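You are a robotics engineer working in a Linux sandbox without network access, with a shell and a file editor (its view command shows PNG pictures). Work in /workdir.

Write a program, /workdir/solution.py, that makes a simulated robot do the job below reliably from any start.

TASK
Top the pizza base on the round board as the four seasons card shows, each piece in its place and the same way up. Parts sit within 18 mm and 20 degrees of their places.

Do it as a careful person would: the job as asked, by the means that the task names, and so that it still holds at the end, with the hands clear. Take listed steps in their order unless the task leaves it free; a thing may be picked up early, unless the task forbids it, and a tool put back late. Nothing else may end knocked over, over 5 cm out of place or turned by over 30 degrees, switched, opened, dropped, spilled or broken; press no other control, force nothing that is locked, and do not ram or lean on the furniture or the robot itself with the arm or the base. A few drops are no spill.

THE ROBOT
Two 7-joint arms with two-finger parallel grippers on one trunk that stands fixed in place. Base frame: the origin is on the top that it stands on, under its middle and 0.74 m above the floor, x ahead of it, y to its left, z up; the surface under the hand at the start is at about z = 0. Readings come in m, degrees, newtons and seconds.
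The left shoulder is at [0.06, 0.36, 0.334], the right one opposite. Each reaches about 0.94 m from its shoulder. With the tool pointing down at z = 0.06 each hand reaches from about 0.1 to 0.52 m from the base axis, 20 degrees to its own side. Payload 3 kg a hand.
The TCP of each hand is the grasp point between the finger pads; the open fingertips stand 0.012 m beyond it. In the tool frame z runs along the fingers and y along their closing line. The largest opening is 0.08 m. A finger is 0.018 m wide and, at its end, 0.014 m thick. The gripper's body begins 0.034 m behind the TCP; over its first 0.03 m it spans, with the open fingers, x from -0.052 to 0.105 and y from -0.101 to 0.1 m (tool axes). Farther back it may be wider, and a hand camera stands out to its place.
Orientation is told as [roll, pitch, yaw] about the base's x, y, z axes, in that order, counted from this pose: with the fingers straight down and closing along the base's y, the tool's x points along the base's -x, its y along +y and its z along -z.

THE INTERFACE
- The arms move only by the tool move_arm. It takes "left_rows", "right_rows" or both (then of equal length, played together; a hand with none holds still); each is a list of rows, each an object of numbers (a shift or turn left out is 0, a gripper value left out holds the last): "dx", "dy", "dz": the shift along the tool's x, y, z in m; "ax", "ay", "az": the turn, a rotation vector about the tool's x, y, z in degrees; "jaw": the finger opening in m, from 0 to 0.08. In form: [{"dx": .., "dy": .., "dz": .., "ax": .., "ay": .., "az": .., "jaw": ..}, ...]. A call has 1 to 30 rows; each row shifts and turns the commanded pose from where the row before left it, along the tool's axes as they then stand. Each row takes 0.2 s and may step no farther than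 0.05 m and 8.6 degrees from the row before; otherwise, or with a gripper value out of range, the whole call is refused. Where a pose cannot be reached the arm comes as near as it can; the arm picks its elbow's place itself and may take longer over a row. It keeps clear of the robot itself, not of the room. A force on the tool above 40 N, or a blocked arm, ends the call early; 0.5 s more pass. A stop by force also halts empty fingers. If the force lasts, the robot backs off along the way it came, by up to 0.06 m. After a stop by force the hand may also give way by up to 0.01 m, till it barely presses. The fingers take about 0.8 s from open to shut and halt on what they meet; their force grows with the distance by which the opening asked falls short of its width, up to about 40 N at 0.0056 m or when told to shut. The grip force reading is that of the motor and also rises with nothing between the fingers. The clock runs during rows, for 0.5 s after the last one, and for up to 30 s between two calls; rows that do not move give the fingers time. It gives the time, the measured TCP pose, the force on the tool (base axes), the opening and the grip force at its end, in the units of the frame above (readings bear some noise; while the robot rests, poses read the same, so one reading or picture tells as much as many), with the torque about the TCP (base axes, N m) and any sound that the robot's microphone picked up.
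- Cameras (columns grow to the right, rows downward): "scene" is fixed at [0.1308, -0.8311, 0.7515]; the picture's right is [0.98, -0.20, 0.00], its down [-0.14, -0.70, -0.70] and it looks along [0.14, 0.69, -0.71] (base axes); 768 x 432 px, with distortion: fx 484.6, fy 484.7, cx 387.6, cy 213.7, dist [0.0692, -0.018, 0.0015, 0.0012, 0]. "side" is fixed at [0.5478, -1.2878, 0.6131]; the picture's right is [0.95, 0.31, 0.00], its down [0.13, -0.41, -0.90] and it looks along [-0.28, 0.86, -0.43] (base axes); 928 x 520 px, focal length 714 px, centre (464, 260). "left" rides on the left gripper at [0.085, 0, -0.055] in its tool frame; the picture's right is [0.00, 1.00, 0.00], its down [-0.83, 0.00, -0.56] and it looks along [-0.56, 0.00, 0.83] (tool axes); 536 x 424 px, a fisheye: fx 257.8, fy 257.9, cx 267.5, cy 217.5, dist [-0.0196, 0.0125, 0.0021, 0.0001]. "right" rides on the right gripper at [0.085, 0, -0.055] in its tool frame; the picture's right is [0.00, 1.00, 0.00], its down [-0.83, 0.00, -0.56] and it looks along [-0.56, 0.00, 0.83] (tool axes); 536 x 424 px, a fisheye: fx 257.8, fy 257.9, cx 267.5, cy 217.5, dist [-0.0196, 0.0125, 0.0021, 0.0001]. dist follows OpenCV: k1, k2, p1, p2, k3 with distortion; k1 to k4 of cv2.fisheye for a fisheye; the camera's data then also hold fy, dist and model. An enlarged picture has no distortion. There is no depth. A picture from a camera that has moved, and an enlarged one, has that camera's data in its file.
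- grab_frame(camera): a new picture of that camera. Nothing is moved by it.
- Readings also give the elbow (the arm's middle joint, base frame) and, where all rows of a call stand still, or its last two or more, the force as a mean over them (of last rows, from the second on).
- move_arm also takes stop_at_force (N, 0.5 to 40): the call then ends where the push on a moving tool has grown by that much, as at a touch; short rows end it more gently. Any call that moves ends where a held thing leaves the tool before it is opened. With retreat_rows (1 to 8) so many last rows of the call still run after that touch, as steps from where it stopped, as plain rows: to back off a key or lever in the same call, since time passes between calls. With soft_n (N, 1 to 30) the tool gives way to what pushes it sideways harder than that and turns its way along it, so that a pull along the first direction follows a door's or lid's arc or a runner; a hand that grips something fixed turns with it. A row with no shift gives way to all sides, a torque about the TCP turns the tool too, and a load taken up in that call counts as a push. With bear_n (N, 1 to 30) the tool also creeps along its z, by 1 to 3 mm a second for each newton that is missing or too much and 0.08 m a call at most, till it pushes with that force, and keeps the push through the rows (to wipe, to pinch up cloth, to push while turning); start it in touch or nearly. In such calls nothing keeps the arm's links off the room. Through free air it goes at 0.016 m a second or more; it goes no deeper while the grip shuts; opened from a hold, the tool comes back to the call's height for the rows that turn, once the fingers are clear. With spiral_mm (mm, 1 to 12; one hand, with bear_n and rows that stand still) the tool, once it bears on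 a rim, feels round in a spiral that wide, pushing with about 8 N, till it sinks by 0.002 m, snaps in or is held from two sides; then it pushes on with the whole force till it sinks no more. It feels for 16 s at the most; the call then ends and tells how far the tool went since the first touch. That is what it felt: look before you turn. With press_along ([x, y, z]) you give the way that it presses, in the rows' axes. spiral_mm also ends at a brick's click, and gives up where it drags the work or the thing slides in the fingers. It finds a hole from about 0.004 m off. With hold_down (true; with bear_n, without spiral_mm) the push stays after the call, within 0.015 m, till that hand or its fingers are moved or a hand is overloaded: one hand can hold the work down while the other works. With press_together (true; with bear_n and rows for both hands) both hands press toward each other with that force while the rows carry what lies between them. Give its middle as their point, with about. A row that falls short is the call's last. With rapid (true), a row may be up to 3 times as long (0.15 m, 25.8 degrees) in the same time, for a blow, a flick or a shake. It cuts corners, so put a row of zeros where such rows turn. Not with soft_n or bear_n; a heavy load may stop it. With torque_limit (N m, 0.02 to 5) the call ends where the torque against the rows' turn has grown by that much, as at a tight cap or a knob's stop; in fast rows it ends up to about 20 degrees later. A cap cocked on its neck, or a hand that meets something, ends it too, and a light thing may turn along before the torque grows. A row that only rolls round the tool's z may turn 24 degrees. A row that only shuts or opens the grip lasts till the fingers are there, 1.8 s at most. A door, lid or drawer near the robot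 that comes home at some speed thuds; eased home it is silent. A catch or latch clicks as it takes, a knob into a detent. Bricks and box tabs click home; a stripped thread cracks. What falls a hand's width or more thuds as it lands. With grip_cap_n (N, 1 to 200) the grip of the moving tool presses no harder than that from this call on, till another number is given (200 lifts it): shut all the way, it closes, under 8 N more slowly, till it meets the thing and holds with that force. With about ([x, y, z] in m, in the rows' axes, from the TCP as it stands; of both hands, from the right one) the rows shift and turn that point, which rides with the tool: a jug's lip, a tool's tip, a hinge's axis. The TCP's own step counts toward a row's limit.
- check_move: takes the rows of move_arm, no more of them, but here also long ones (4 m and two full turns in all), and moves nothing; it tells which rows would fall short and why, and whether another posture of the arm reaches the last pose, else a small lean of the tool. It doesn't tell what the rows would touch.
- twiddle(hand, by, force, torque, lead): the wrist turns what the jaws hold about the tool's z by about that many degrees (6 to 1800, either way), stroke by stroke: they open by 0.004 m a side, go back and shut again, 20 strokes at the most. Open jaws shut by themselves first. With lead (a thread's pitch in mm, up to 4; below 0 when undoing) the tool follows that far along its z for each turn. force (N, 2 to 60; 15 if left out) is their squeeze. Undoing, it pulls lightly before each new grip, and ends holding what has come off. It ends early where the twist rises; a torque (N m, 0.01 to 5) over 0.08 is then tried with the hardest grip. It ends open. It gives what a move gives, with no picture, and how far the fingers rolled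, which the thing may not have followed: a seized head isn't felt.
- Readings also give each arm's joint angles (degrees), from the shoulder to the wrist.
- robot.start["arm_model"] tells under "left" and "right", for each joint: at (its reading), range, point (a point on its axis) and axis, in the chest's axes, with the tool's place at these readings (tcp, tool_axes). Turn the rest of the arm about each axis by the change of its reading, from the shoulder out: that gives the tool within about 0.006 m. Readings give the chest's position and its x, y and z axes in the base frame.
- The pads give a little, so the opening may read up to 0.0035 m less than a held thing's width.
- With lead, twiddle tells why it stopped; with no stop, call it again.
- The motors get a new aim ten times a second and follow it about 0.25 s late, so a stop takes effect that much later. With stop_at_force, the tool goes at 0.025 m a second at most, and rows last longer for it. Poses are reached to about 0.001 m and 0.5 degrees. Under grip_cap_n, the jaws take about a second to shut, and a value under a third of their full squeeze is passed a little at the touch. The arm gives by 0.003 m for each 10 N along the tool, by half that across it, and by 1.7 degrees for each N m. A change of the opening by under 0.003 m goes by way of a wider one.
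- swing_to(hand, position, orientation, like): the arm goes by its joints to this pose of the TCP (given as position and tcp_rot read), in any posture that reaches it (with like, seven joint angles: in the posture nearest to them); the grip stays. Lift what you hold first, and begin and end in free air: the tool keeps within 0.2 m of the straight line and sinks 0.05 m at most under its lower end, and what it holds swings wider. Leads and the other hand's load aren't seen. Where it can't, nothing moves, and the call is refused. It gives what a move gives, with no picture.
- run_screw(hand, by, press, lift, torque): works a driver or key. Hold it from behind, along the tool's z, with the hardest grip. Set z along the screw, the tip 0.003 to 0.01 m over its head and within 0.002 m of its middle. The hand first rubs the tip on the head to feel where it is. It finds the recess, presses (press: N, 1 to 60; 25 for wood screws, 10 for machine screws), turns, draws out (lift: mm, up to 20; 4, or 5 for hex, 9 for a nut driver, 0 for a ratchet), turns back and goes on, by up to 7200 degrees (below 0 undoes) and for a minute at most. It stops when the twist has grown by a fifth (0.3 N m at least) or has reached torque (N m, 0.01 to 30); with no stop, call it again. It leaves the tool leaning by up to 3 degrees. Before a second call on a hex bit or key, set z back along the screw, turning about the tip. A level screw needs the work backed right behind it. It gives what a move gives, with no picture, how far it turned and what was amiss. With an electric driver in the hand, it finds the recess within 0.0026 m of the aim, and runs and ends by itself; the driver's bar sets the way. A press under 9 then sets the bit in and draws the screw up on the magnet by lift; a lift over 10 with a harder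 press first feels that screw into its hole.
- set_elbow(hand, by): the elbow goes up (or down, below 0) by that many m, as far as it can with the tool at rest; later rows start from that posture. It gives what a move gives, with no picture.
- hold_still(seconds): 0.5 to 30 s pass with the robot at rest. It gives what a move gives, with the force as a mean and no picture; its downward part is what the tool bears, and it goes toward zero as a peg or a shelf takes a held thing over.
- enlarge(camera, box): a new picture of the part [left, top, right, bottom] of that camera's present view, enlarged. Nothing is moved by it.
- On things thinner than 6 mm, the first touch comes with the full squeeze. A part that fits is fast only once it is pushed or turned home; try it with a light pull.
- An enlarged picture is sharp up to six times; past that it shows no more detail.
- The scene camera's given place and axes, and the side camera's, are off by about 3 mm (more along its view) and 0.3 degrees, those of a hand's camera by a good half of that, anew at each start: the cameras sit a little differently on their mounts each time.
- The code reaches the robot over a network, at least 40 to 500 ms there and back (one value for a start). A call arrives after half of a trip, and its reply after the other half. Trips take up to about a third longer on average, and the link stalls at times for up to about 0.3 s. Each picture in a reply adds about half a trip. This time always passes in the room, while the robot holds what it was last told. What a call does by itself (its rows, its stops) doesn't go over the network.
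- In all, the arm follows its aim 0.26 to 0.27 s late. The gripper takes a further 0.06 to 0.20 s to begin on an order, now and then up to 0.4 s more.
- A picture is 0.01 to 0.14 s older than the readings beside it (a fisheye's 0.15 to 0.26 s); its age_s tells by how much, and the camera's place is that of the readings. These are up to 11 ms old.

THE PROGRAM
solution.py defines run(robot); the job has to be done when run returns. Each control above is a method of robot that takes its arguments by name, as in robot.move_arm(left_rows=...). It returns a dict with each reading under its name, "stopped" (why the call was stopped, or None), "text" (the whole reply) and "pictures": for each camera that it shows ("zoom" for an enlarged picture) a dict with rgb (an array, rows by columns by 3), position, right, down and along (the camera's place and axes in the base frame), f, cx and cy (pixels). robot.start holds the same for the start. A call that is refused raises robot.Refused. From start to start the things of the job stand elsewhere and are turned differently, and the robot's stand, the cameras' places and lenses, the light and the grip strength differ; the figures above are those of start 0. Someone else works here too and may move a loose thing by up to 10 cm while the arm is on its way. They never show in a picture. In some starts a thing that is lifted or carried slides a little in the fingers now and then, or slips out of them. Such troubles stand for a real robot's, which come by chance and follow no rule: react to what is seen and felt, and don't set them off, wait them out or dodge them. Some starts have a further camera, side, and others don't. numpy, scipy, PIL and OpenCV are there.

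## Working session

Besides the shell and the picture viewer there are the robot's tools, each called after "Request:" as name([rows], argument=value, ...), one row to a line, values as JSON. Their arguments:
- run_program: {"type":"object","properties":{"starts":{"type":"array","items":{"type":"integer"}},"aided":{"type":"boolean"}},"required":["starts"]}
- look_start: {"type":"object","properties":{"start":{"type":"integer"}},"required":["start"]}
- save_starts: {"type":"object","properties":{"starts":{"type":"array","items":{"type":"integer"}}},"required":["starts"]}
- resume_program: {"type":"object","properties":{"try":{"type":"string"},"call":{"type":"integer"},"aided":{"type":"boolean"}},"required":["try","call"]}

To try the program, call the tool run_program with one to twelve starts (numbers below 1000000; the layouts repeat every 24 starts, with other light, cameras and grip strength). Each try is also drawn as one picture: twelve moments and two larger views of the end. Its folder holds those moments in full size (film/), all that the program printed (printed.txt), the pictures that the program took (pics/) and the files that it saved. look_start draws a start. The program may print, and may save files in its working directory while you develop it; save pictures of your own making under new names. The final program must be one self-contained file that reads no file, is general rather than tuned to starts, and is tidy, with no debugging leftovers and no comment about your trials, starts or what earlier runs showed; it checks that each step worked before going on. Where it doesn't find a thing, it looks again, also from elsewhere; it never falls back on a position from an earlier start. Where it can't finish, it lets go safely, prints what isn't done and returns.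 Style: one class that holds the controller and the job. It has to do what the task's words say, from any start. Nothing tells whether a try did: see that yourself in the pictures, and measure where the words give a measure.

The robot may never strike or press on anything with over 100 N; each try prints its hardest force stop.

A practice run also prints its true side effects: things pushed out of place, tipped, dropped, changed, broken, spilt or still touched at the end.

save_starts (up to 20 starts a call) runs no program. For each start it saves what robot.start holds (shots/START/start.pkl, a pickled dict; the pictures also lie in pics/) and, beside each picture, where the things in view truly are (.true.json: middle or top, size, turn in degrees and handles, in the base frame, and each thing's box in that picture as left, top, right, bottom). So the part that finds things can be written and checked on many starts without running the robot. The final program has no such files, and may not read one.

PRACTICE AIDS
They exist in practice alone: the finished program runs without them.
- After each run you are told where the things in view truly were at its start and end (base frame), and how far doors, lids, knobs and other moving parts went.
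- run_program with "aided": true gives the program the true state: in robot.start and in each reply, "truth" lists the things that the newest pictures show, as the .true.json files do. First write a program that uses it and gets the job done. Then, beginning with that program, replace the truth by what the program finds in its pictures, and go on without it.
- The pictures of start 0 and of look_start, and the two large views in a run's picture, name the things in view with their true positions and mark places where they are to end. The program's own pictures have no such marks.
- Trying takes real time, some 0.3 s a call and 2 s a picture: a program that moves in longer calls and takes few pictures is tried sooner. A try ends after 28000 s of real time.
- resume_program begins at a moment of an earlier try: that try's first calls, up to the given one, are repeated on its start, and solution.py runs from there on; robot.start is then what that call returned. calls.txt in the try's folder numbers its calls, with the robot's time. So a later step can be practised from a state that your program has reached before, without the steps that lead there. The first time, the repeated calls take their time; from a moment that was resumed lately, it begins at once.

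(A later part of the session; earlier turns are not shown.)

```bash
cd /workdir; cat src/h_job.py
```

```text
    # ------------------------------------------------------------------ looking

    def snap(self, hand):
        picture = dict(self.robot.grab_frame(camera=hand)["pictures"][hand], hand=hand)
        picture["between_fingers"] = 0.0 if self.carries(hand) else max(self.gap(hand) / 0.22 - 0.02, 0.01)
        return picture

    def view_pose(self, hand, xy, z, yaw, lean=None):
        """A pose from which the hand's camera has this spot in the middle of its clear view."""
        for tilt in range(0, 40, 5) if lean is None else [lean]:
            camera = self.on_hand(np.array([0, 0, z, 0, tilt]), self.CAMERA)
            ahead = camera[0] + (camera[2] - self.SAUCE_Z) * np.tan(np.radians(22 - tilt))
            pose = np.array([*(xy - self.turn(yaw) @ (ahead, 0)), z, yaw, tilt])
            for _ in range(15):
                if self.body_room(pose) < 0.02:
                    pose[0] += 0.01 * np.sign(0.35 - pose[0])
            if self.stretch(hand, pose) > self.FOLDED or abs(yaw - self.bearing(hand, pose)) > 65:
                break
        return pose

    def view(self, xy, z, yaw=0.0):
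        """Bring the working hand's camera over a spot and take a picture."""
        hand = self.hand
        if self.held:
            self.travel(hand, self.view_pose(hand, xy, z, yaw, self.held.lean), rest=2)
        else:
            self.travel(hand, self.view_pose(hand, xy, z, yaw), rest=2, jaw=0.06)
        return self.snap(hand)

    def look(self, xy, z, yaw=0.0):
        """Note where the pieces round a spot are. True if the pizza was seen where it belongs."""
        picture = self.view(xy, z, yaw)
        seen = self.note_pizza(picture, self.fit_cross(picture, self.pizza))
        self.note_pieces(picture)
        return seen

    def look_closely(self, piece, yaw):
        """Look at a piece from close by, from a second side if need be. False if it is not there."""
        spot = 0.6 * piece.xy + 0.4 * self.pizza.xy if self.on_pizza(piece) else piece.xy
        bearing = self.bearing(self.hand, spot)
        yaw = np.clip(yaw, bearing - 60, bearing + 60)
        for turn in (0, 40 if yaw < bearing else -40):
            piece.missed = max(piece.missed, 0.5)
            self.look(spot, self.CLOSE_LOOK_Z, yaw + turn)
            if not piece.missed:
                return True
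        self.forget(piece)
        return False

    def measure_perch(self, piece):
        """See from two sides whether a piece has come to rest on top of another, and how high that is."""
        sightings = []
        for aside in (0.045, -0.045):
            shown = self.spot_pieces(self.view(piece.xy + (0, aside), self.CLOSE_LOOK_Z + 0.02))
            sightings += [found for found in shown
                          if found.kind == piece.kind and np.linalg.norm(found.xy - piece.xy) < 0.022][:1]
        if len(sightings) == 2:
            foot = self.nearest_point([np.r_[found.xy, found.floor] for found in sightings],
                                      [np.r_[found.slope, -1] for found in sightings])
            piece.xy, floor = foot[:2], self.floor_under(foot[:2])
            piece.perch = min(foot[2], floor + 0.018) if foot[2] > floor + 0.007 else 0.0
            piece.floor = piece.perch or floor

    def note_pizza(self, picture, pizza):
        """Take over a well-founded pose of the pizza; what lies on it goes along."""
        if pizza and pizza.support >= 40:
            for piece in filter(self.on_pizza, self.pieces):
                piece.xy = pizza.xy + self.turn(pizza.angle - self.pizza.angle) @ (piece.xy - self.pizza.xy)
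            self.pizza = pizza
            self.dough[picture["hand"]] = pizza.dough
        return pizza is not None

    def note_pieces(self, picture):
        """Bring the list of pieces up to date. One that is missing from two pictures is forgotten."""
        shown = self.spot_pieces(picture)
        known, self.pieces = self.pieces, []
        for found in shown:
            near = [piece for piece in known if np.linalg.norm(piece.xy - found.xy) < 0.014]
            known = [piece for piece in known if not any(piece is other for other in near)]
            piece = next((piece for piece in near if piece.kind == found.kind), found)
            vars(piece).update(vars(found), flipped=(piece.flipped + found.flipped) / 2, tries=piece.tries)
            self.pieces.append(piece)
        for piece in known:
            piece.missed += self.in_plain_view(picture, piece)
        self.pieces += [piece for piece in known if piece.missed < 2]

    def forget(self, piece):
        self.pieces = [other for other in self.pieces if other is not piece]

    def find_pizza(self):
        """Find the pizza with the left hand's camera, where it is expected or else anywhere."""
        for picture in self.robot.start["pictures"].values():
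            self.pizza = self.pizza or self.spot_pizza(picture)
        self.work_with("left")
        spots = [np.array([0.35, y]) for y in (-0.15, 0.0, 0.15)]
        for spot in ([self.pizza.xy] if self.pizza else []) + spots:
            picture = self.view(spot, self.WIDE_LOOK_Z)
            pizza = self.spot_pizza(picture)
            if pizza and np.linalg.norm(pizza.xy - spot) > 0.04:
                picture = self.view(pizza.xy, self.WIDE_LOOK_Z)
                pizza = self.fit_cross(picture, pizza)
            if pizza and pizza.support >= 40:
                self.note_pizza(picture, pizza)
                return
        raise self.Setback("the pizza base was not found")

    def read_card(self):
        """Read the places off the card. Two views must agree; they also tell where the card stands."""
        readings = []
        for ahead, left, z in ((0.08, 0.09, 0.32), (0.08, -0.04, 0.31), (0.05, 0.03, 0.35),
                               (0.03, -0.09, 0.33), (0.03, 0.16, 0.33), (0.0, 0.0, 0.3)):
            self.travel("left", np.array([*(self.pizza.xy + (ahead, left)), z, 0, -36]), rest=2, jaw=0.08)
            picture = self.snap("left")
            sight = self.spot_drawing(picture)
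            if sight is None:
                continue
            marks = self.read_drawing(picture, sight)
            for other, other_sight, other_marks in readings:
                if self.same_reading(marks, other_marks):
                    origins = [picture["position"], other["position"]]
                    right, left, top, bottom = (
                        self.nearest_point(origins, [sight(end), other_sight(end)])
                        for end in np.array([(1, 0), (-1, 0), (0, 1), (0, -1)]))
                    normal = np.cross(right - left, top - bottom)
                    self.card = Record(point=(top + bottom) / 2, normal=normal / np.linalg.norm(normal))
                    self.places = [Record(tries=0, laid=0, **vars(mark)) for mark in marks]
                    return
            readings.append((picture, sight, marks))
        raise self.Setback("the card could not be read")

    def survey(self, hand):
        """Look over the pizza and over the tray on this hand's side."""
        self.work_with(hand)
        self.look(self.pizza.xy, self.WIDE_LOOK_Z)
        pictures = [self.view(self.pizza.xy + (ahead, 0.26 * self.SIDES[hand]), self.WIDE_LOOK_Z)
                    for ahead in (0.03, -0.07)]
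        if trays := [tray for tray in map(self.spot_tray, pictures) if tray]:
            self.trays[hand] = max(trays, key=lambda tray: tray.support)
        for picture in pictures:
            self.note_pieces(picture)

    def search(self, kind):
        """Look everywhere, from above and then from nearer by, till a spare piece of this kind shows."""
        hands = (self.hand, self.OTHER[self.hand])
        for hand in hands:
            self.survey(hand)
            if self.spare_pieces(kind):
                return True
        for hand in hands[::-1]:
            self.work_with(hand)
            for aside in (0.04, 0.18, 0.32):
                for ahead in (-0.12, 0.0, 0.11):
                    with suppress(self.Setback):
                        self.look(self.pizza.xy + (ahead, aside * self.SIDES[hand]), 0.15, -20 * self.SIDES[hand])
                    if self.spare_pieces(kind):
                        return True
        return False

    def inspect(self):
        """Go over the topped pizza quarter by quarter."""
        self.inspected = True
        self.work_with("left")
        for corner in ((1, 1), (1, -1), (-1, -1), (-1, 1)):
            self.look(self.pizza.xy + 0.04 * np.array(corner), self.CLOSE_LOOK_Z + 0.02)
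        for piece in [piece for piece in self.pieces if piece.missed and self.on_pizza(piece)]:
            self.look_closely(piece, -30.0)

    # ------------------------------------------------------------------ handling a piece

    def shut(self, plan):
        """Close on a piece. A touch that leaves it loose is repeated; a harder squeeze could crush it."""
        for again in range(8):
            if again:
                self.move(plan.hand, [], jaw=plan.opening)
            self.move(plan.hand, [], jaw=0.0, grip_cap_n=self.KINDS[plan.piece.kind].squeeze)
            dent = plan.width - self.gap(plan.hand)
            if self.grip_force(plan.hand) > (0.9 if dent > 0.002 else 1.5) or dent > 0.005:
                break
        return self.feels_piece(plan)

    def take(self, plan):
        """Pick a piece up, after a last look at it from just above."""
        hand, piece = plan.hand, plan.piece
        top = piece.floor + self.KINDS[piece.kind].height
        stubborn = piece.tries > 3

        def pose(tips_z):
            return self.grip_pose(plan.origin, tips_z, plan.take_yaw, plan.lean)

        self.grips.append(Record(hand=hand, xy=plan.origin, yaw=plan.take_yaw))
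        self.travel(hand, pose(top + 0.018), jaw=plan.opening, grip_cap_n=200, rest=2)
        piece.missed = 0.5
        self.note_pieces(self.snap(hand))
        if (piece.missed or np.linalg.norm(piece.xy - plan.origin) > 0.009) and not stubborn:
            raise self.Setback(f"the {piece.kind} is no longer under the hand")
        self.inspected = False
        self.move(hand, [pose(plan.take_z)], step=0.003, stop_at_force=3)
        too_low = pose(plan.take_z)[2] - self.state[hand + "_position"][2]
        if too_low < -0.004:
            raise self.Setback(f"the fingers met something above the {piece.kind}")
        if too_low > 0.0007:
            self.move(hand, [self.lifted(self.pose(hand), too_low)])
        if not self.shut(plan) or (abs(self.gap(hand) - plan.width) > 0.0065 and not stubborn):
            self.move(hand, [], jaw=plan.opening)
            raise self.Setback(f"the fingers did not close well on the {piece.kind}")
        self.held = plan
        self.forget(piece)

    def lower(self, pose):
        """Sink with the held piece to a pose or till it touches; gives how far above the pose that was."""
        hand = self.held.hand
        self.travel(hand, self.lifted(pose, 0.02), rest=2)
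        if not self.move(hand, [pose], step=0.003, stop_at_force=2.5) and "left the tool" in str(self.state["stopped"]):
            self.move(hand, [pose], step=0.003, stop_at_force=2.5)
        return self.state[hand + "_position"][2] - pose[2]

    def let_go(self):
        """Open just wide enough, so that the neighbours stay put, and rise clear."""
        plan, self.held = self.held, None
        self.move(plan.hand, [], jaw=max(self.gap(plan.hand), plan.width) + 0.004)
        self.move(plan.hand, [self.lifted(self.pose(plan.hand), 0.022)], step=0.008)

    def lay(self, place):
        """Lay the held piece on its place, if that is still there and free, and look at the result."""
        plan = self.held
        spot = 0.4 * self.place_xy(place) + 0.6 * self.pizza.xy
        if not any(self.look(spot, z, plan.lay_yaw) for z in (self.CARRY_Z, self.CLOSE_LOOK_Z + 0.02)):
            self.put_back()
            self.find_pizza()
            return
        goal = self.place_xy(place)
        self.grips.append(Record(hand=plan.hand, xy=goal, yaw=plan.lay_yaw))
        if self.blocked(place) or self.lower(self.grip_pose(goal, plan.lay_z, plan.lay_yaw, plan.lean)) > 0.0095:
            raise self.Setback(f"something is in the way of the {place.kind}")
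        self.let_go()
        place.laid += 1
        piece = Record(kind=place.kind, xy=goal, angle=self.place_angle(place), floor=self.SAUCE_Z,
                       perch=0.0, flipped=0.0, missed=0, tries=0)
        self.pieces.append(piece)
        self.look_closely(piece, plan.lay_yaw)

    def put_back(self):
        plan = self.held
        with suppress(self.Setback):
            self.lower(self.grip_pose(plan.origin, plan.take_z + 0.001, plan.take_yaw, plan.lean))
        self.let_go()
        self.look(plan.origin, self.WIDE_LOOK_Z)

    def skim(self):
        """Pass the fingertips just over the toppings, which tips over one that stands on its edge."""
        self.inspected = False
        self.work_with("left")
        tips_z = self.SAUCE_Z + max(shape.height for shape in self.KINDS.values()) + 0.003
        for yaw in (0, -70):
            for spots in self.grid((-0.11, 0.111), (-0.09, 0.091), 0.036).swapaxes(0, 1):
                poses = [self.grip_pose(self.pizza.xy + self.turn(yaw) @ spot, tips_z, yaw, 0) for spot in spots]
                if lane := [pose for pose in poses if self.body_room(pose) > 0.01]:
                    self.travel("left", self.lifted(lane[0], 0.02), jaw=0.008, rest=2)
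                    self.move("left", lane, step=0.005, stop_at_force=2.5)

    def turn_over(self, taker):
        """Pass the held piece to the other hand, nose to nose, which turns it upside down."""
        giver = self.held
        right = giver if giver.hand == "right" else taker
        middle = self.HANDOVER + (0, 0, self.WRIST_BACK * np.sin(np.radians(right.lean)))

        def ready(plan):
            return np.array([*(middle + (0.04, 0.2 * self.SIDES[plan.hand], 0.02)), 0, plan.lean])

        def facing(plan, back=0.0):
            tips = plan.hold - self.KINDS[plan.piece.kind].height / 2 + back
            ahead, _, up = self.grip_pose(np.zeros(2), tips, 0, plan.lean)[:3]
            if plan is right:
                return np.array([*(middle - (0, up, ahead)), -90, 90 + plan.lean, 0])
            return np.array([*(middle + (ahead, up, 0)), -plan.lean, 0, -90])

        self.travel(giver.hand, ready(giver))
        self.travel(taker.hand, ready(taker), jaw=taker.width + 0.022, grip_cap_n=200)
        passed = all(self.move(plan.hand, [facing(plan, 0.04)], step=0.025, rest=2)
                     and self.move(plan.hand, [facing(plan)], step=0.005, stop_at_force=3) and self.feels_piece(giver)
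                     for plan in (giver, taker)) and self.shut(taker)
        self.held, empty = (taker, giver) if passed else (giver, taker)
        self.move(empty.hand, [], jaw=empty.width + 0.022)
        if np.linalg.norm(self.aim[empty.hand][0] - middle) < 0.035:
            self.move(empty.hand, [facing(empty, 0.05)], step=0.02)
        self.move(empty.hand, [ready(empty)])
        self.work_with(self.held.hand)
        self.go(self.hand, lambda: [ready(self.held)])
        if not passed:
            raise self.Setback(f"the {giver.piece.kind} could not be turned over")

    # ------------------------------------------------------------------ the job

    def place_xy(self, place):
        return self.pizza.xy + self.turn(self.pizza.angle) @ place.spot * self.SAUCE_RADIUS

    def place_angle(self, place):
        return place.angle + self.pizza.angle

    def on_pizza(self, piece):
        return np.linalg.norm(piece.xy - self.pizza.xy) < self.RIM_RADIUS

    def fills(self, piece, place, share=None):
        """Whether a piece lies in this place. The demand eases a little each time it is laid again."""
        share = share or min(self.GOOD_SHARE + 0.08 * max(place.laid - 1, 0), 0.85)
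        shape = self.KINDS[piece.kind]
        turned = abs(self.wrap(piece.angle - self.place_angle(place))) if shape.long > shape.short else 0
        return (piece.kind == place.kind and piece.flipped < 0.4 and turned < share * self.ALLOWED_TURN
                and np.linalg.norm(piece.xy - self.place_xy(place)) < share * self.ALLOWED_SHIFT)

    def open_places(self, share=None):
        return [place for place in self.places if not any(self.fills(piece, place, share) for piece in self.pieces)]

    def spare_pieces(self, kind):
        return [piece for piece in self.pieces
                if piece.kind == kind and not any(self.fills(piece, place) for place in self.places)]

    def blocked(self, place, mover=None):
        return any(self.distance_to(piece, self.place_xy(place)) < self.KINDS[place.kind].short - 0.004
                   for piece in self.pieces if piece is not mover and not piece.missed)

    def next_transfer(self):
        """The piece and the place to do next; the piece is None if there is none to be seen.
        Kinds go in the card's order. Strays on the pizza come first, and the middle of a row
        before its ends, which leaves the fingers the most room."""
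        order = list(self.KINDS)

        def rank(piece, place):
            way = np.linalg.norm(piece.xy - self.place_xy(place)) if piece else 1.0
            return (self.blocked(place, piece), order.index(place.kind), piece is None,
                    piece and (piece.missed >= 1, piece.tries // 2, way > 0.025, not self.on_pizza(piece)),
                    round(np.ptp(np.abs(place.spot)), 1) > 0.2, way)

        pairs = [(piece, place) for place in self.open_places() if place.tries < self.TRIES_PER_PLACE
                 for piece in self.spare_pieces(place.kind) or [None]]
        return min(pairs, key=lambda pair: rank(*pair), default=None)

    def best_plan(self, piece, place):
        """How to take a piece: to its place, or only as far as the other hand if it is upside down."""
        aside = piece.xy[1] - self.pizza.xy[1]
        goal = (piece.xy, piece.angle) if piece.flipped >= 0.4 else (self.place_xy(place), self.place_angle(place))
        plans = [self.plan_transfer(hand, piece, *goal) for hand, side in self.SIDES.items() if aside * side > -0.15]
        plan = min(plans, key=lambda plan: plan.cost + (plan.hand != self.hand))
        if plan.cost == np.inf:
            raise self.Setback(f"the {piece.kind} lies out of reach")
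        return plan

    def transfer(self, piece, place):
        piece.tries += 1
        plan = self.best_plan(piece, place)
        self.work_with(plan.hand)
        if place.tries > 1:
            self.measure_perch(piece)
        if not self.look_closely(piece, plan.take_yaw):
            raise self.Setback(f"the {piece.kind} is not where it was seen")
        if self.fills(piece, place):
            return
        flipped = piece.flipped >= 0.4
        plan = self.best_plan(piece, place)
        self.work_with(plan.hand)
        self.take(plan)
        if flipped:
            upright = Record(kind=piece.kind, xy=self.HANDOVER[:2], angle=0.0, floor=self.HANDOVER[2])
            taker = self.plan_transfer(self.OTHER[plan.hand], upright, self.place_xy(place), 0.0)
            if taker.cost == np.inf:
                raise self.Setback(f"the other hand cannot lay the {piece.kind}")
            taker.origin, taker.take_yaw, taker.take_z = self.place_xy(place), taker.lay_yaw, taker.lay_z
            self.turn_over(taker)
        self.lay(place)

    def recover(self):
        """After a setback: put down what is still held, and see where things are now."""
        spot = self.pose(self.hand)[:2]
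        if self.held and self.feels_piece(self.held):
            self.put_back()
            return
        if self.held:
            spot, self.held = (spot + self.held.origin) / 2, None
        self.move(self.hand, [self.lifted(self.pose(self.hand), 0.025)], step=0.01)
        self.look(spot, self.WIDE_LOOK_Z)

    def top_pizza(self):
        self.find_pizza()
        self.read_card()
        for hand in self.SIDES:
            self.survey(hand)
        while (pair := self.next_transfer()) or not self.inspected:
            try:
                if pair is None:
                    self.inspect()
                    continue
                piece, place = pair
                place.tries += 1
                if piece:
                    self.transfer(piece, place)
                elif not self.search(place.kind):
                    place.tries += self.TRIES_PER_PLACE // 3
                    self.skim()
            except self.Setback as setback:
                print(f"Setback: {setback}.")
                with suppress(self.Setback):
                    self.recover()

    def run(self):
        try:
            self.top_pizza()
        except (self.Setback, self.robot.Refused) as trouble:
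            print(f"Cannot go on: {trouble}.")
        with suppress(self.Setback, self.robot.Refused):
            if self.held:
                self.put_back()
        for hand in (self.hand, self.OTHER[self.hand]):
            with suppress(self.Setback, self.robot.Refused):
                self.park(hand)
        missing = [place.kind for place in self.open_places(share=1.0)]
        if not self.places:
            print("Not done: no topping was laid.")
        elif missing:
            print(f"Not done: places still lack {', '.join(missing)}.")
        else:
            print(f"All {len(self.places)} pieces lie in their places.")


def run(robot):
    PizzaTopper(robot).run()
```

```bash
cd /workdir; cat src/f_motion.py src/g_plan.py
```

```text
    # ------------------------------------------------------------------ moving

    def measured_pose(self, hand):
        roll, pitch, yaw = self.state[hand + "_tcp_rot"]
        return np.array(self.state[hand + "_position"], float), self.tool_axes(yaw, pitch, roll)

    def pose(self, hand):
        """The commanded pose, with the yaw counted within half a turn of the arm's bearing."""
        position, axes = self.aim[hand]
        ahead, bearing = -axes[:, 0], self.bearing(hand, position)
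        yaw = bearing + self.wrap(np.degrees(np.arctan2(ahead[1], ahead[0])) - bearing, 360)
        return np.array([*position, yaw, -np.degrees(np.arcsin(ahead[2]))])

    def bearing(self, hand, point):
        dx, dy = point[:2] - self.SHOULDERS[hand][:2]
        return np.degrees(np.arctan2(dy, dx))

    def gap(self, hand):
        return self.state[hand + "_finger_gap"]

    def carries(self, hand):
        return self.held is not None and self.held.hand == hand

    def grip_force(self, hand):
        return self.state[hand + "_grip_force"]

    def feels_piece(self, plan):
        """A very light hold does not show in the force, so the opening counts as well."""
        gap = self.gap(plan.hand)
        return gap > 0.006 and (gap > plan.width - 0.007 or self.grip_force(plan.hand) > 0.9)

    def rows(self, hand, poses, step, turn_step):
        """Rows that lead straight through these poses, and where each row ends."""
        position, axes = self.aim[hand]
        rows, ends = [], []
        for pose in poses:
            shift = pose[:3] - position
            turn = Rotation.from_matrix(axes.T @ self.tool_axes(*pose[3:])).as_rotvec(degrees=True)
            count = int(np.ceil(max(np.linalg.norm(shift) / step, np.linalg.norm(turn) / turn_step) - 1e-3))
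            for _ in range(count):
                rows.append(dict(zip(("dx", "dy", "dz", "ax", "ay", "az"),
                                     (np.r_[axes.T @ shift, turn] / count).tolist())))
                position = position + shift / count
                axes = axes @ Rotation.from_rotvec(turn / count, degrees=True).as_matrix()
                ends.append((position, axes))
        return (rows, ends) if rows else ([{"dz": 0.0}], [self.aim[hand]])

    def move(self, hand, poses, step=0.04, jaw=None, rest=0, **options):
        """Go through these poses and rest for some rows; after a rest, rows count from the measured pose.
        False if the hand was stopped or fell short."""
        rows, ends = self.rows(hand, poses, step, 8)
        rows, ends = rows + [{"dz": 0.0}] * rest, ends + ends[-1:] * rest
        if jaw is not None:
            rows[0]["jaw"] = float(np.clip(jaw, 0, 0.08))
        for first in range(0, len(rows), 30):
            self.state = self.robot.move_arm(**{hand + "_rows": rows[first:first + 30]}, **options)
            self.aim[hand] = ends[first:first + 30][-1]
            if self.state["stopped"] or np.linalg.norm(self.measured_pose(hand)[0] - self.aim[hand][0]) > 0.012:
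                self.aim[hand] = self.measured_pose(hand)
                return False
        if rest:
            self.aim[hand] = self.measured_pose(hand)
        return True

    @staticmethod
    def lifted(pose, rise):
        return pose + (0, 0, rise, 0, 0)

    def stretch(self, hand, pose):
        """The distance from shoulder to wrist that this pose asks for."""
        up = -self.tool_axes(*pose[3:])[:, 2]
        span = pose[:3] + self.WRIST_BACK * up - self.SHOULDERS[hand]
        return np.hypot(span @ up, np.linalg.norm(np.cross(span, up)) - self.WRIST_ASIDE)

    def eased(self, hand, pose):
        """The pose with as much more lean as the arm needs so near its own base."""
        pose = np.array(pose, float)
        while (self.stretch(hand, pose) < self.FOLDED and pose[4] < 38
               and abs(pose[3] - self.bearing(hand, pose)) < 65):
            pose[4] += 2
        return pose

    def route(self, hand, start, goal):
        """Poses that rise, cross over and sink to the goal. Where the straight way would brush
        the card or the robot's uprights, the hand turns over the middle of the table."""
        level = max(min(start[2], goal[2]), self.CARRY_Z)
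        corners = [self.lifted(pose, max(level - pose[2], 0)) for pose in (start, goal)]
        room = [self.body_room(pose) for pose in np.linspace(*corners, 12)]
        if min(room) < min(0.02, room[0], room[-1]) - 0.002:
            corners[1:1] = [np.r_[np.clip(pose[0], 0.28, 0.42), pose[1:]] for pose in corners]
        poses = [corners[0]]
        for a, b in zip(corners, corners[1:]):
            count = int(max(np.linalg.norm((b - a)[:3]) / 0.12, abs(b - a)[3] / 90)) + 1
            poses += list(np.linspace(a, b, count + 1)[1:])
        if not self.carries(hand):
            poses = [self.eased(hand, pose) for pose in poses[:-1]] + poses[-1:]
        return poses + [goal]

    def go(self, hand, way, **options):
        """Follow the poses that `way` gives, and make sure that a carried piece came along."""
        for _ in range(3):
            arrived = self.move(hand, way(), step=0.025 if self.carries(hand) else 0.04, **options)
            if self.carries(hand) and not self.feels_piece(self.held):
                raise self.Setback(f"the {self.held.piece.kind} slipped from the fingers")
            if arrived:
                return
            # The arm may only have lagged, and a piece that shifts between the pads can be reported as lost.
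            if self.state["stopped"] and "left the tool" not in self.state["stopped"]:
                break
        raise self.Setback(f"the {hand} hand did not get there: {self.state['stopped'] or 'out of reach'}")

    def travel(self, hand, goal, **options):
        self.go(hand, lambda: self.route(hand, self.pose(hand), goal), **options)

    def park(self, hand):
        side = self.SIDES[hand]
        goal = np.array([0.33, self.pizza.xy[1] + 0.39 * side if self.pizza else 0.55 * side, self.PARK_Z, 0, 0])
        if np.linalg.norm(self.aim[hand][0] - goal[:3]) > 0.02:
            self.travel(hand, self.eased(hand, goal), jaw=0.06)

    def work_with(self, hand):
        self.park(self.OTHER[hand])
        self.hand = hand

    # ------------------------------------------------------------------ planning a grip

    def on_hand(self, pose, points):
        """Points given as ahead, left and up from the TCP, in the base frame."""
        return pose[:3] + points * (-1, 1, -1) @ self.tool_axes(*pose[3:]).T

    def body_room(self, pose):
        """How far the gripper's body stays from the card's plane and the robot's uprights."""
        body = self.on_hand(pose, self.BODY)
        room = (np.linalg.norm(body[:, None, :2] - self.UPRIGHTS[:, :2], axis=-1) - self.UPRIGHTS[:, 2]).min()
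        return min(room, ((body - self.card.point) @ self.card.normal).min()) if self.card else room

    def relief(self, points):
        """The height of the table, the trays, the board or the bare pizza under these points."""
        ground = np.zeros(points.shape[:-1])
        for tray in self.trays.values():
            ground[(np.abs((points - tray.xy) @ self.turn(tray.angle)) < self.TRAY_HALF_SIZE).all(-1)] = self.TRAY_Z
        local = (points - self.pizza.xy) @ self.turn(self.pizza.angle)
        radius = np.linalg.norm(local, axis=-1)
        height = np.where(np.abs(local).min(-1) < self.STRIP_HALF_WIDTH, self.STRIP_Z, self.SAUCE_Z)
        height = np.maximum(height, np.minimum(self.SAUCE_Z + 1.1 * (radius - self.RIM_FOOT), self.RIM_Z))
        return np.select([radius < self.RIM_RADIUS, radius < self.BOARD_RADIUS], [height, self.BOARD_Z], ground)

    def floor_under(self, xy):
        """The height on which most of a piece at this spot rests."""
        return float(np.median(self.relief(xy + self.grid((-0.008, 0.009), (-0.008, 0.009), 0.008))))

    def distance_to(self, piece, points):
        """How far these points lie outside a piece's outline."""
        shape = self.KINDS[piece.kind]
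        local = np.abs((points - piece.xy) @ self.turn(piece.angle))
        local[..., 0] = np.maximum(local[..., 0] - (shape.long - shape.short), 0)
        return np.linalg.norm(local, axis=-1) - shape.short

    def grip_pose(self, xy, tips_z, yaw, lean):
        """The pose that has the fingertips' lowest edge at a height, with the pads round a spot."""
        sine, cosine = np.sin(np.radians(lean)), np.cos(np.radians(lean))
        half = self.FINGER_WIDTH / 2
        ahead = self.TIP * sine - 0.7 * half * min(2 * sine, 1)
        return np.array([*(xy + self.turn(yaw) @ (ahead, 0)), tips_z + self.TIP * cosine + half * sine, yaw, lean])

    def finger_prints(self, pose, width, opening, margin=0.0):
        """Points of the fingertips' undersides as they open from a width."""
        ahead = np.linspace(-1, 1, 5) * self.FINGER_WIDTH / 2
        side = np.linspace(width / 2, opening / 2 + self.FINGER_THICKNESS + margin, 6)
        points = np.stack(np.meshgrid(ahead, np.r_[side, -side], -self.TIP), -1).reshape(-1, 3)
        prints = self.on_hand(pose, points)
        prints[:, :2] += np.sign(points[:, :1]) * margin * self.turn(pose[3])[:, 0]
        return prints

    def rate_grip(self, hand, xy, floor, yaw, lean, width, opening, others):
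        """The cost of having the fingers round a spot in this way, and how high above the floor
        the fingertips have to stay there."""
        pose = self.grip_pose(xy, floor, yaw, lean)
        away = abs(yaw - self.bearing(hand, xy))
        stretch = self.stretch(hand, np.r_[pose[:2], self.CARRY_Z, yaw, lean])
        if away > 105 or not self.FOLDED - 0.035 < stretch < self.STRETCHED or (room := self.body_room(pose)) < 0.004:
            return np.inf, 0.0
        prints = [self.finger_prints(pose, width, opening, margin) for margin in (0.0, 0.0015, 0.003)]
        rises = [max((self.relief(p[:, :2]) - p[:, 2]).max(), 0) for p in prints]
        free = min((self.distance_to(other, prints[0][:, :2]).min() for other in others), default=1.0)
        # Other people's things stand beyond the trays.
        spread = np.abs(self.on_hand(pose, self.BODY)[:, 1] - self.pizza.xy[1]).max()
        repeats = sum(grip.hand == hand and abs(grip.yaw - yaw) < 25 and np.linalg.norm(grip.xy - xy) < 0.012
                      for grip in self.grips)
        # A tightly folded arm has no room for a wrist that is turned far aside.
        cramp = max(self.FOLDED + 0.04 * min(away / 80, 1) ** 2 - stretch, 0)
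        cost = (max(0.005 - free, 0) * 700 + max(-free, 0) * 3000 + np.mean(rises) * 400
                + max(0.025 - room, 0) * 200 + max(spread - 0.40, 0) * 60 + cramp * 100
                + (max(away - 70, 0) / 30) ** 2 + abs(yaw) / 150 + 1.5 * repeats)
        return cost, rises[1]

    def plan_transfer(self, hand, piece, goal, goal_angle):
        """Choose the hand's lean, its yaw for taking and for laying a piece, and the grip's height."""
        shape = self.KINDS[piece.kind]
        goal_floor = self.floor_under(goal)

        def best(xy, floor, yaws, lean, width, slacks):
            near = [p for p in self.pieces if p is not piece and np.linalg.norm([*(p.xy - xy), p.floor - floor]) < 0.075]
            options = []
            for slack, extra in slacks:
                for yaw in yaws:
                    cost, rise = self.rate_grip(hand, xy, floor, yaw, lean, width, width + slack, near)
                    options.append((cost + extra, rise, yaw, width + slack))
            return min(options)

        if shape.long == shape.short:
            every = np.arange(-180, 180, 4.0)
            grips = [(0.0, 2 * shape.short, every, every)]
        else:
            # Taken askew, a long piece swings round between the pads till it lies along them.
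            halves = np.array([-360, -180, 0, 180])
            grips = [(penalty, 2 * radius, piece.angle + across + askew + halves, goal_angle + across + halves)
                     for penalty, radius, across, askew in ((0, shape.short, 0, 0), (2, shape.long, 90, 0),
                                                            (5, shape.short, 0, 35), (5, shape.short, 0, -35))]
        plan = Record(cost=np.inf, hand=hand)
        for lean in range(0, 40, 6):
            for penalty, width, take_yaws, lay_yaws in grips:
                penalty += lean / 12 + (lean / 30) ** 4
                if penalty >= plan.cost:
                    continue
                take_cost, take_rise, take_yaw, opening = best(
                    piece.xy, piece.floor, take_yaws, lean, width, [(0.014, 0), (0.007, 2)])
                if take_cost >= plan.cost:
                    continue
                lay_cost, lay_rise, lay_yaw, _ = best(goal, goal_floor, lay_yaws, lean, width, [(0.004, 0)])
                cost = penalty + take_cost + lay_cost
                if cost < plan.cost:
                    hold = max(take_rise + 0.0005, min(lay_rise + 0.0005, shape.hold - lean * 0.0001))
                    hold = np.clip(hold, 0.002, 0.55 * shape.height)
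                    plan = Record(cost=cost, hand=hand, piece=piece, lean=lean, width=width, opening=opening,
                                  hold=hold, origin=piece.xy, take_yaw=take_yaw, take_z=piece.floor + hold,
                                  lay_yaw=lay_yaw, lay_z=goal_floor + max(hold, lay_rise) + 0.0005)
        return plan
```

```bash
cd /workdir; cat src/c_pizza.py src/d_card.py src/e_pieces.py
```

```text
    # ------------------------------------------------------------------ seeing the pizza and the trays

    def spot_pizza(self, picture):
        """Search a whole picture for a red disc with a pale rim and a cross of dough."""
        step = 0.004
        ground = self.grid((0.0, 0.72), (-0.8, 0.8), step)
        colours, seen = self.sample(picture, self.at_height(ground, self.SAUCE_Z))
        red = ((self.tones(colours)[..., 0] > 0.45) & seen).astype(np.float32)
        radius = np.linalg.norm(self.grid((-0.14, 0.142), (-0.14, 0.142), step), axis=-1)
        disc, ring = radius < 0.108, (radius > 0.122) & (radius < 0.14)
        fit = cv2.filter2D(red, -1, (disc / disc.sum() - ring / ring.sum()).astype(np.float32),
                           borderType=cv2.BORDER_CONSTANT)
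        for _ in range(3):
            best = np.unravel_index(fit.argmax(), fit.shape)
            if fit[best] < 0.3:
                break
            for angle in sorted(range(-40, 50, 10), key=abs):
                pizza = self.fit_cross(picture, Record(xy=ground[best], angle=angle))
                if pizza and pizza.support >= 32 and np.linalg.norm(pizza.xy - ground[best]) < 0.02:
                    return pizza
            fit[np.linalg.norm(ground - ground[best], axis=-1) < 0.1] = 0
        return None

    def fit_cross(self, picture, guess):
        """Refine the pizza's pose on its dough strips; None if they are not near the guess."""
        xy, angle = np.array(guess.xy, float), float(guess.angle)
        along = np.tile(np.r_[-0.102:-0.011:0.005, 0.012:0.103:0.005], 2)
        across = np.arange(-0.020, 0.0201, 0.0005)
        flank = 14
        second = np.arange(len(along)) >= len(along) // 2
        for tolerance in (0.006, 0.003, 0.002):
            ahead, left = self.turn(angle).T
            way = np.where(second[:, None], left, ahead)
            side = np.where(second[:, None], -ahead, left)
            points = xy + (along[:, None] * way)[:, None] + across[:, None] * side[:, None]
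            colours, seen = self.sample(picture, self.at_height(points, self.STRIP_Z - 0.002))
            redness = cv2.blur(self.tones(colours)[..., 0], (7, 1))
            before, middle, after = redness[:, :-2 * flank], redness[:, flank:-flank], redness[:, 2 * flank:]
            ridge = np.minimum(before, after) - middle
            ridge[(middle > 0.55) | ~seen[:, :-2 * flank] | ~seen[:, 2 * flank:]] = 0
            found = ridge.max(1) > 0.15
            weight = np.maximum(ridge - 0.6 * ridge.max(1, keepdims=True), 0) + 1e-9
            offset = weight @ across[flank:-flank] / weight.sum(1)
            if min(found[second].sum(), found[~second].sum()) < 6:
                return None
            model = np.c_[side, along][found]
            fit = least_squares(lambda p: model @ p - offset[found], np.zeros(3), jac=lambda p: model,
                                loss="cauchy", f_scale=tolerance / 2)
            xy, angle = xy + fit.x[:2], angle + np.degrees(fit.x[2])
            found[found] = np.abs(fit.fun) < tolerance
        if min(found[second].sum(), found[~second].sum()) < 6:
            return None
        dough = self.tones(colours)[np.arange(len(along)), flank + ridge.argmax(1)]
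        return Record(xy=xy, angle=angle, support=int(found.sum()), dough=np.median(dough[found], axis=0))

    def spot_tray(self, picture):
        """Search a picture for a rectangle of a tray's size that is lighter than what is round it."""
        step = 0.002
        ground = picture["position"][:2] + self.grid((-0.1, 0.36), (-0.2, 0.2), step)
        colours, seen = self.sample(picture, self.at_height(ground, self.TRAY_Z))
        lightness = self.tones(colours)[..., 2]
        inflow = -sum(np.gradient(np.clip(np.gradient(lightness, axis=k), -0.12, 0.12) * seen, axis=k) for k in (0, 1))
        around = self.grid((-0.152, 0.153), (-0.152, 0.153), step)
        tray = Record(support=0.0)
        for angle in range(-44, 45, 2):
            inside = np.float32((np.abs(around @ self.turn(angle)) < self.TRAY_HALF_SIZE).all(-1))
            fit = cv2.filter2D(np.float32(inflow), -1, inside, borderType=cv2.BORDER_CONSTANT)
            if fit.max() > tray.support:
                tray = Record(xy=ground[np.unravel_index(fit.argmax(), fit.shape)], angle=angle, support=fit.max())
        return tray if tray.support > 20 else None

    # ------------------------------------------------------------------ seeing the card

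    def spot_drawing(self, picture):
        """Find the card's pizza drawing. Gives a function from the drawing's coordinates
        (right and up, in radii of its sauce) to the directions in which they are seen."""
        step = 1 / 300
        plane = self.grid((-1.1, 0.4), (-1.2, 1.2), step)[..., ::-1]
        axes = self.camera_axes(picture)
        colours, seen = self.sample(picture, picture["position"] + self.at_height(plane, 1.0) @ axes)
        red = ((self.tones(colours)[..., 0] > 0.55) & seen).astype(np.uint8)
        count, discs, stats, _ = cv2.connectedComponentsWithStats(
            cv2.morphologyEx(red, cv2.MORPH_CLOSE, np.ones((17, 17), np.uint8)))
        for label in 1 + np.argsort(-stats[1:, cv2.CC_STAT_AREA])[:3]:
            outlines = cv2.findContours(red * (discs == label), cv2.RETR_EXTERNAL, cv2.CHAIN_APPROX_NONE)[0]
            quarters = [o[:, 0] for o in sorted(outlines, key=cv2.contourArea)[-4:] if cv2.contourArea(o) > 1200]
            if len(quarters) < 4:
                continue
            quarters = [plane[q[:, 1], q[:, 0]] for q in quarters]
            middles = np.array([q.mean(0) for q in quarters])
            sight = self.at_height(middles.mean(0), 1.0) @ axes
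            if sight[2] < 0:
                landing = picture["position"] + sight * (self.SAUCE_Z - picture["position"][2]) / sight[2]
                if np.linalg.norm(landing[:2] - self.pizza.xy) < self.SAUCE_RADIUS:
                    continue
            # The hand camera shows the card upside down.
            signs = np.sign(middles - middles.mean(0)) * (-1, 1)
            if len({tuple(s) for s in signs}) < 4:
                continue
            first = cv2.getPerspectiveTransform(np.float32(middles), np.float32(signs * 0.44))
            outline = self.at_height(np.concatenate(quarters), 1.0)

            def misfit(p):
                mapped = outline @ np.append(p, 1).reshape(3, 3).T
                mapped = mapped[:, :2] / mapped[:, 2:]
                return np.minimum(1 - np.linalg.norm(mapped, axis=1), np.abs(mapped).min(1) - 0.035)

            fit = least_squares(misfit, first.ravel()[:8], loss="soft_l1", f_scale=0.01)
            if np.mean(np.abs(fit.fun) < 0.025) > 0.85:
                back = np.linalg.inv(np.append(fit.x, 1).reshape(3, 3))
                return lambda points: self.at_height(points, 1.0) @ back.T @ axes
        return None

    def read_drawing(self, picture, sight):
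        """The toppings drawn on the card: kind, place (up and left, in radii) and direction."""
        step = 0.01
        sheet = self.grid((-1.0, 1.001), (-1.0, 1.001), step)
        directions = sight(sheet)
        directions /= np.linalg.norm(directions, axis=-1, keepdims=True)
        colours, seen = self.sample(picture, picture["position"] + directions)
        inside = (np.linalg.norm(sheet, axis=-1) < 0.96) & (np.abs(sheet).min(-1) > 0.07)
        if not seen[inside].all():
            return []
        tones = self.tones(colours)
        sauce = np.median(tones[inside], axis=0)
        drawn = (np.linalg.norm((tones - sauce)[..., :2], axis=-1) > 0.29 * sauce[0]) & inside
        drawn = cv2.morphologyEx(drawn.astype(np.uint8), cv2.MORPH_OPEN, np.ones((7, 7), np.uint8))
        count, labels = cv2.connectedComponents(drawn)
        marks = []
        for label in range(1, count):
            points, shade = sheet[labels == label], tones[labels == label]
            size = np.sqrt(len(points) / np.pi) * step
            if size < 0.06:
                continue
            middle = points.mean(0)
            radius = np.linalg.norm(points - middle, axis=1) / size
            redness, yellowness, lightness = np.median(shade[radius < 0.7], axis=0) - (0, sauce[1], sauce[2])
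            ringed = shade[radius < 0.25, 2].mean() - shade[(radius > 0.4) & (radius < 0.6), 2].mean()
            if ringed > 0.3:
                kind = "mushroom"
            elif lightness < -0.15:
                kind = "olive"
            elif yellowness > 0.12:
                kind = "tomato"
            else:
                kind = "sausage" if redness > 0.22 * sauce[0] else "mozzarella"
            right, up = np.linalg.eigh(np.cov(points.T))[1][:, 1]
            marks.append(Record(kind=kind, spot=np.array([middle[1], -middle[0]]),
                                angle=np.degrees(np.arctan2(-right, up))))
        return marks

    @staticmethod
    def same_reading(first, second):
        return 0 < len(first) == len(second) and all(
            any(a.kind == b.kind and np.linalg.norm(a.spot - b.spot) < 0.04 for b in second) for a in first)

    # ------------------------------------------------------------------ seeing the pieces

    def find_rounds(self, picture):
        """Points behind which the picture shows a closed outline of about a topping's size."""
        x, y, reach = picture["position"] + (0, 0, 0.02)
        ground = self.at_height(self.grid((x - reach, x + reach), (y - reach, y + reach), 0.001), 0.022)
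        colours, seen = self.sample(picture, ground)
        tones = cv2.GaussianBlur(self.tones(colours), (0, 0), 1.0)
        slopes = np.stack([cv2.Sobel(tones, -1, *order, scale=1 / 8) for order in ((0, 1), (1, 0))], -1)
        radii, angles = range(10, 21, 2), range(0, 180, 15)
        rings = np.zeros((len(radii), *seen.shape), np.float32)
        for angle in angles:
            axes = np.float32(self.turn(angle))
            across, along = np.moveaxis(np.linalg.norm(slopes @ axes, axis=2), -1, 0)
            edge = cv2.dilate((across - 0.5 * along) * seen, np.ones((3, 3), np.uint8))
            edge = np.log(np.clip(edge, 0.015, 0.4) / 0.015)
            for ring, radius in zip(rings, radii):
                shift = np.rint(radius * axes[:, 0]).astype(int)
                ring += np.roll(edge, shift, (0, 1)) + np.roll(edge, -shift, (0, 1))
        score = cv2.GaussianBlur(rings.max(0) / (2 * len(angles)), (0, 0), 1.0)
        return ground[(score == cv2.dilate(score, np.ones((17, 17), np.uint8))) & (score > 0.8) & seen]

    def fit_outline(self, picture, point, kind, look):
        """Slide a topping's outline over the picture near a point, to where the tones change
        most across it and least along it."""
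        shape, camera = self.KINDS[kind], picture["position"]
        slope = (point - camera)[:2] / (camera[2] - point[2])

        def middle_on(floor):
            return camera[:2] + slope * (camera[2] - floor - look.waist)

        perch = max((piece.perch for piece in self.pieces
                     if piece.kind == kind and np.linalg.norm(middle_on(piece.perch) - piece.xy) < 0.012), default=0.0)
        floor = perch or self.floor_under(point[:2])
        fit = Record(xy=middle_on(floor), angle=0.0, floor=floor, perch=perch, slope=slope)
        normals, tangents = np.moveaxis([self.turn(angle) for angle in range(0, 360, 12)], -1, 0)
        probes = 0.0012 * np.array([normals, -normals, tangents, -tangents])
        for reach, turns in ((0.0075, np.arange(0, 180, 30)), (0.0025, np.arange(-24, 25, 4))):
            middles = fit.xy + self.grid((-reach, reach * 1.1), (-reach, reach * 1.1), reach / 5).reshape(-1, 2)
            fit.sharpness = -1.0
            for angle in fit.angle + turns if shape.long > shape.short else [0.0]:
                axes = self.turn(angle) * (shape.long, shape.short)
                outline = normals @ (axes @ axes.T + look.bulge ** 2 * np.outer(slope, slope))
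                outline /= np.sqrt((outline * normals).sum(1, keepdims=True))
                points = middles[:, None] + (outline + probes).reshape(-1, 2)
                colours, seen = self.sample(picture, self.at_height(points, floor + look.waist))
                outer, inner, ahead, behind = np.split(self.tones(colours), 4, axis=1)
                edge = np.linalg.norm(outer - inner, axis=-1) - np.linalg.norm(ahead - behind, axis=-1)
                sharpness = np.log(np.maximum(edge, 0.02) / 0.02).mean(1)
                best = sharpness.argmax()
                if sharpness[best] > fit.sharpness:
                    fit.xy, fit.angle, fit.sharpness = middles[best], self.wrap(angle), sharpness[best]
                    fit.whole = seen[best].mean() > 0.8
        return fit

    def read_face(self, picture, middle, size):
        """What a round top shows: its tones and how blotchy they are; how strongly specks, a light
        boss or a dark hole stand out; and how rough it is near its rim, next to near its middle."""
        def tones_at(points):
            tones = self.tones(self.sample(picture, middle + self.at_height(points, 0.0))[0])
            return tones, tones[..., 2] - tones[..., 0] / 2

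        patch = self.grid((-0.018, 0.0181), (-0.018, 0.0181), 0.0006)
        radius = np.linalg.norm(patch, axis=-1)
        tones, green = tones_at(patch)
        face = Record(tones=np.median(tones[radius < 0.75 * size], axis=0))
        face.blotches = np.percentile(np.linalg.norm((tones - face.tones)[radius < 0.85 * size, :2], axis=-1), 90)
        fine = cv2.GaussianBlur(green, (0, 0), 1.2) - cv2.GaussianBlur(green, (0, 0), 3.5)
        peaks = fine[(fine == cv2.dilate(fine, np.ones((3, 3), np.uint8))) & (radius < 0.0115)]
        face.specks = np.sort(np.r_[peaks, np.zeros(6)])[-6]
        dot, ring = radius < 0.003, (radius > 0.006) & (radius < 0.009)
        coarse = cv2.filter2D(tones[..., 2], -1, np.float32(dot / dot.sum() - ring / ring.sum()))
        face.boss, face.hole = coarse[radius < 0.008].max(), -coarse[radius < 0.005].min()

        def roughness(radii, step):
            green = tones_at(np.array([np.outer(radii, self.turn(angle)[0]) for angle in range(0, 360, 12)]))[1]
            return np.abs(green - (np.roll(green, step, 0) + np.roll(green, -step, 0)) / 2)

        face.rough_rim = (np.median(roughness((0.010, 0.011, 0.012), 1))
                          / (roughness(np.arange(3, 8) / 1000, 2).mean() + 0.003))
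        return face

    @staticmethod
    def bears_marks(face, kind, flipped):
        """Sausage has fat up to its rim, a cut tomato seeds in its middle, and a mushroom's underside
        a light stalk. Cheese and a mushroom's top are plain, and no topping has a hole."""
        if kind == "olive":
            return True
        if kind == "mushroom" and not flipped:
            return face.boss > max(0.37, face.hole) and face.blotches < 0.3
        if kind == "sausage":
            return face.specks > 0.06 and face.rough_rim > 0.4 and face.hole < 0.25 and face.blotches < 0.38
        if kind == "tomato":
            return (face.specks > 0.08 and face.rough_rim < 0.4 if flipped else face.specks < 0.1) and face.hole < 0.25
        return face.specks < 0.06 and face.boss < 0.37 and face.hole < 0.18 and face.blotches < 0.2

    def tone_misfit(self, picture, look, tones):
        """How far tones are from a look's, in its spreads. What lies in shade looks a little warmer."""
        excess = tones - self.dough.get(picture["hand"], self.pizza.dough) - look.tones
        return (excess + np.minimum(excess[..., 2:], 0) * (0.1, 0.15, 0)) / look.spread

    def identify(self, picture, point, kind, flipped):
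        """The piece of this kind that lies this way up near a point, or None.
        Less is asked of it where such a piece is known to lie."""
        look = self.LOOKS[kind, flipped]
        around = self.at_height(point[:2] + self.grid((-0.008, 0.0081), (-0.008, 0.0081), 0.002), point[2])
        tones = cv2.blur(self.tones(self.sample(picture, around)[0]), (3, 3))
        if np.percentile(np.abs(self.tone_misfit(picture, look, tones)).max(-1), 25) > 1.3:
            return None
        fit = self.fit_outline(picture, point, kind, look)
        known = any(piece.kind == kind and np.linalg.norm(piece.xy - fit.xy) < 0.012 for piece in self.pieces)
        if fit.sharpness < look.edge - 0.15 * known:
            return None
        face = self.read_face(picture, np.r_[fit.xy, fit.floor + max(look.waist, 0.009)], self.KINDS[kind].short)
        misfit = self.tone_misfit(picture, look, face.tones)
        if np.abs(misfit).max() > 1 + 0.4 * known or not self.bears_marks(face, kind, flipped):
            return None
        return Record(kind=kind, flipped=float(flipped), merit=fit.sharpness - misfit @ misfit / 2 + 0.7 * known,
                      missed=0, tries=0, **vars(fit))

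    def spot_pieces(self, picture):
        """The toppings that a picture shows whole. Of two readings of the same thing the better one counts."""
        camera, found, pieces = picture["position"], [], []
        for point in self.find_rounds(picture):
            behind_card = self.card and (point - self.card.point) @ self.card.normal < 0.01
            if not behind_card and np.linalg.norm((point - camera)[:2]) < 1.1 * (camera[2] - point[2]):
                found += [self.identify(picture, point, *look) for look in self.LOOKS]
        for piece in sorted(filter(None, found), key=lambda piece: -piece.merit):
            if all(np.linalg.norm(piece.xy - other.xy) > 0.02 for other in pieces):
                pieces.append(piece)
        return [piece for piece in pieces if piece.whole]

    def in_plain_view(self, picture, piece):
        """Whether the picture would show a piece there whole, and not from too far aside."""
        camera = picture["position"]
        around = self.at_height(piece.xy + self.grid((-0.018, 0.02), (-0.018, 0.02), 0.018), piece.floor + 0.012)
        return bool(np.linalg.norm(piece.xy - camera[:2]) < 0.8 * (camera[2] - piece.floor)
                    and self.project(picture, around)[2].all())
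```

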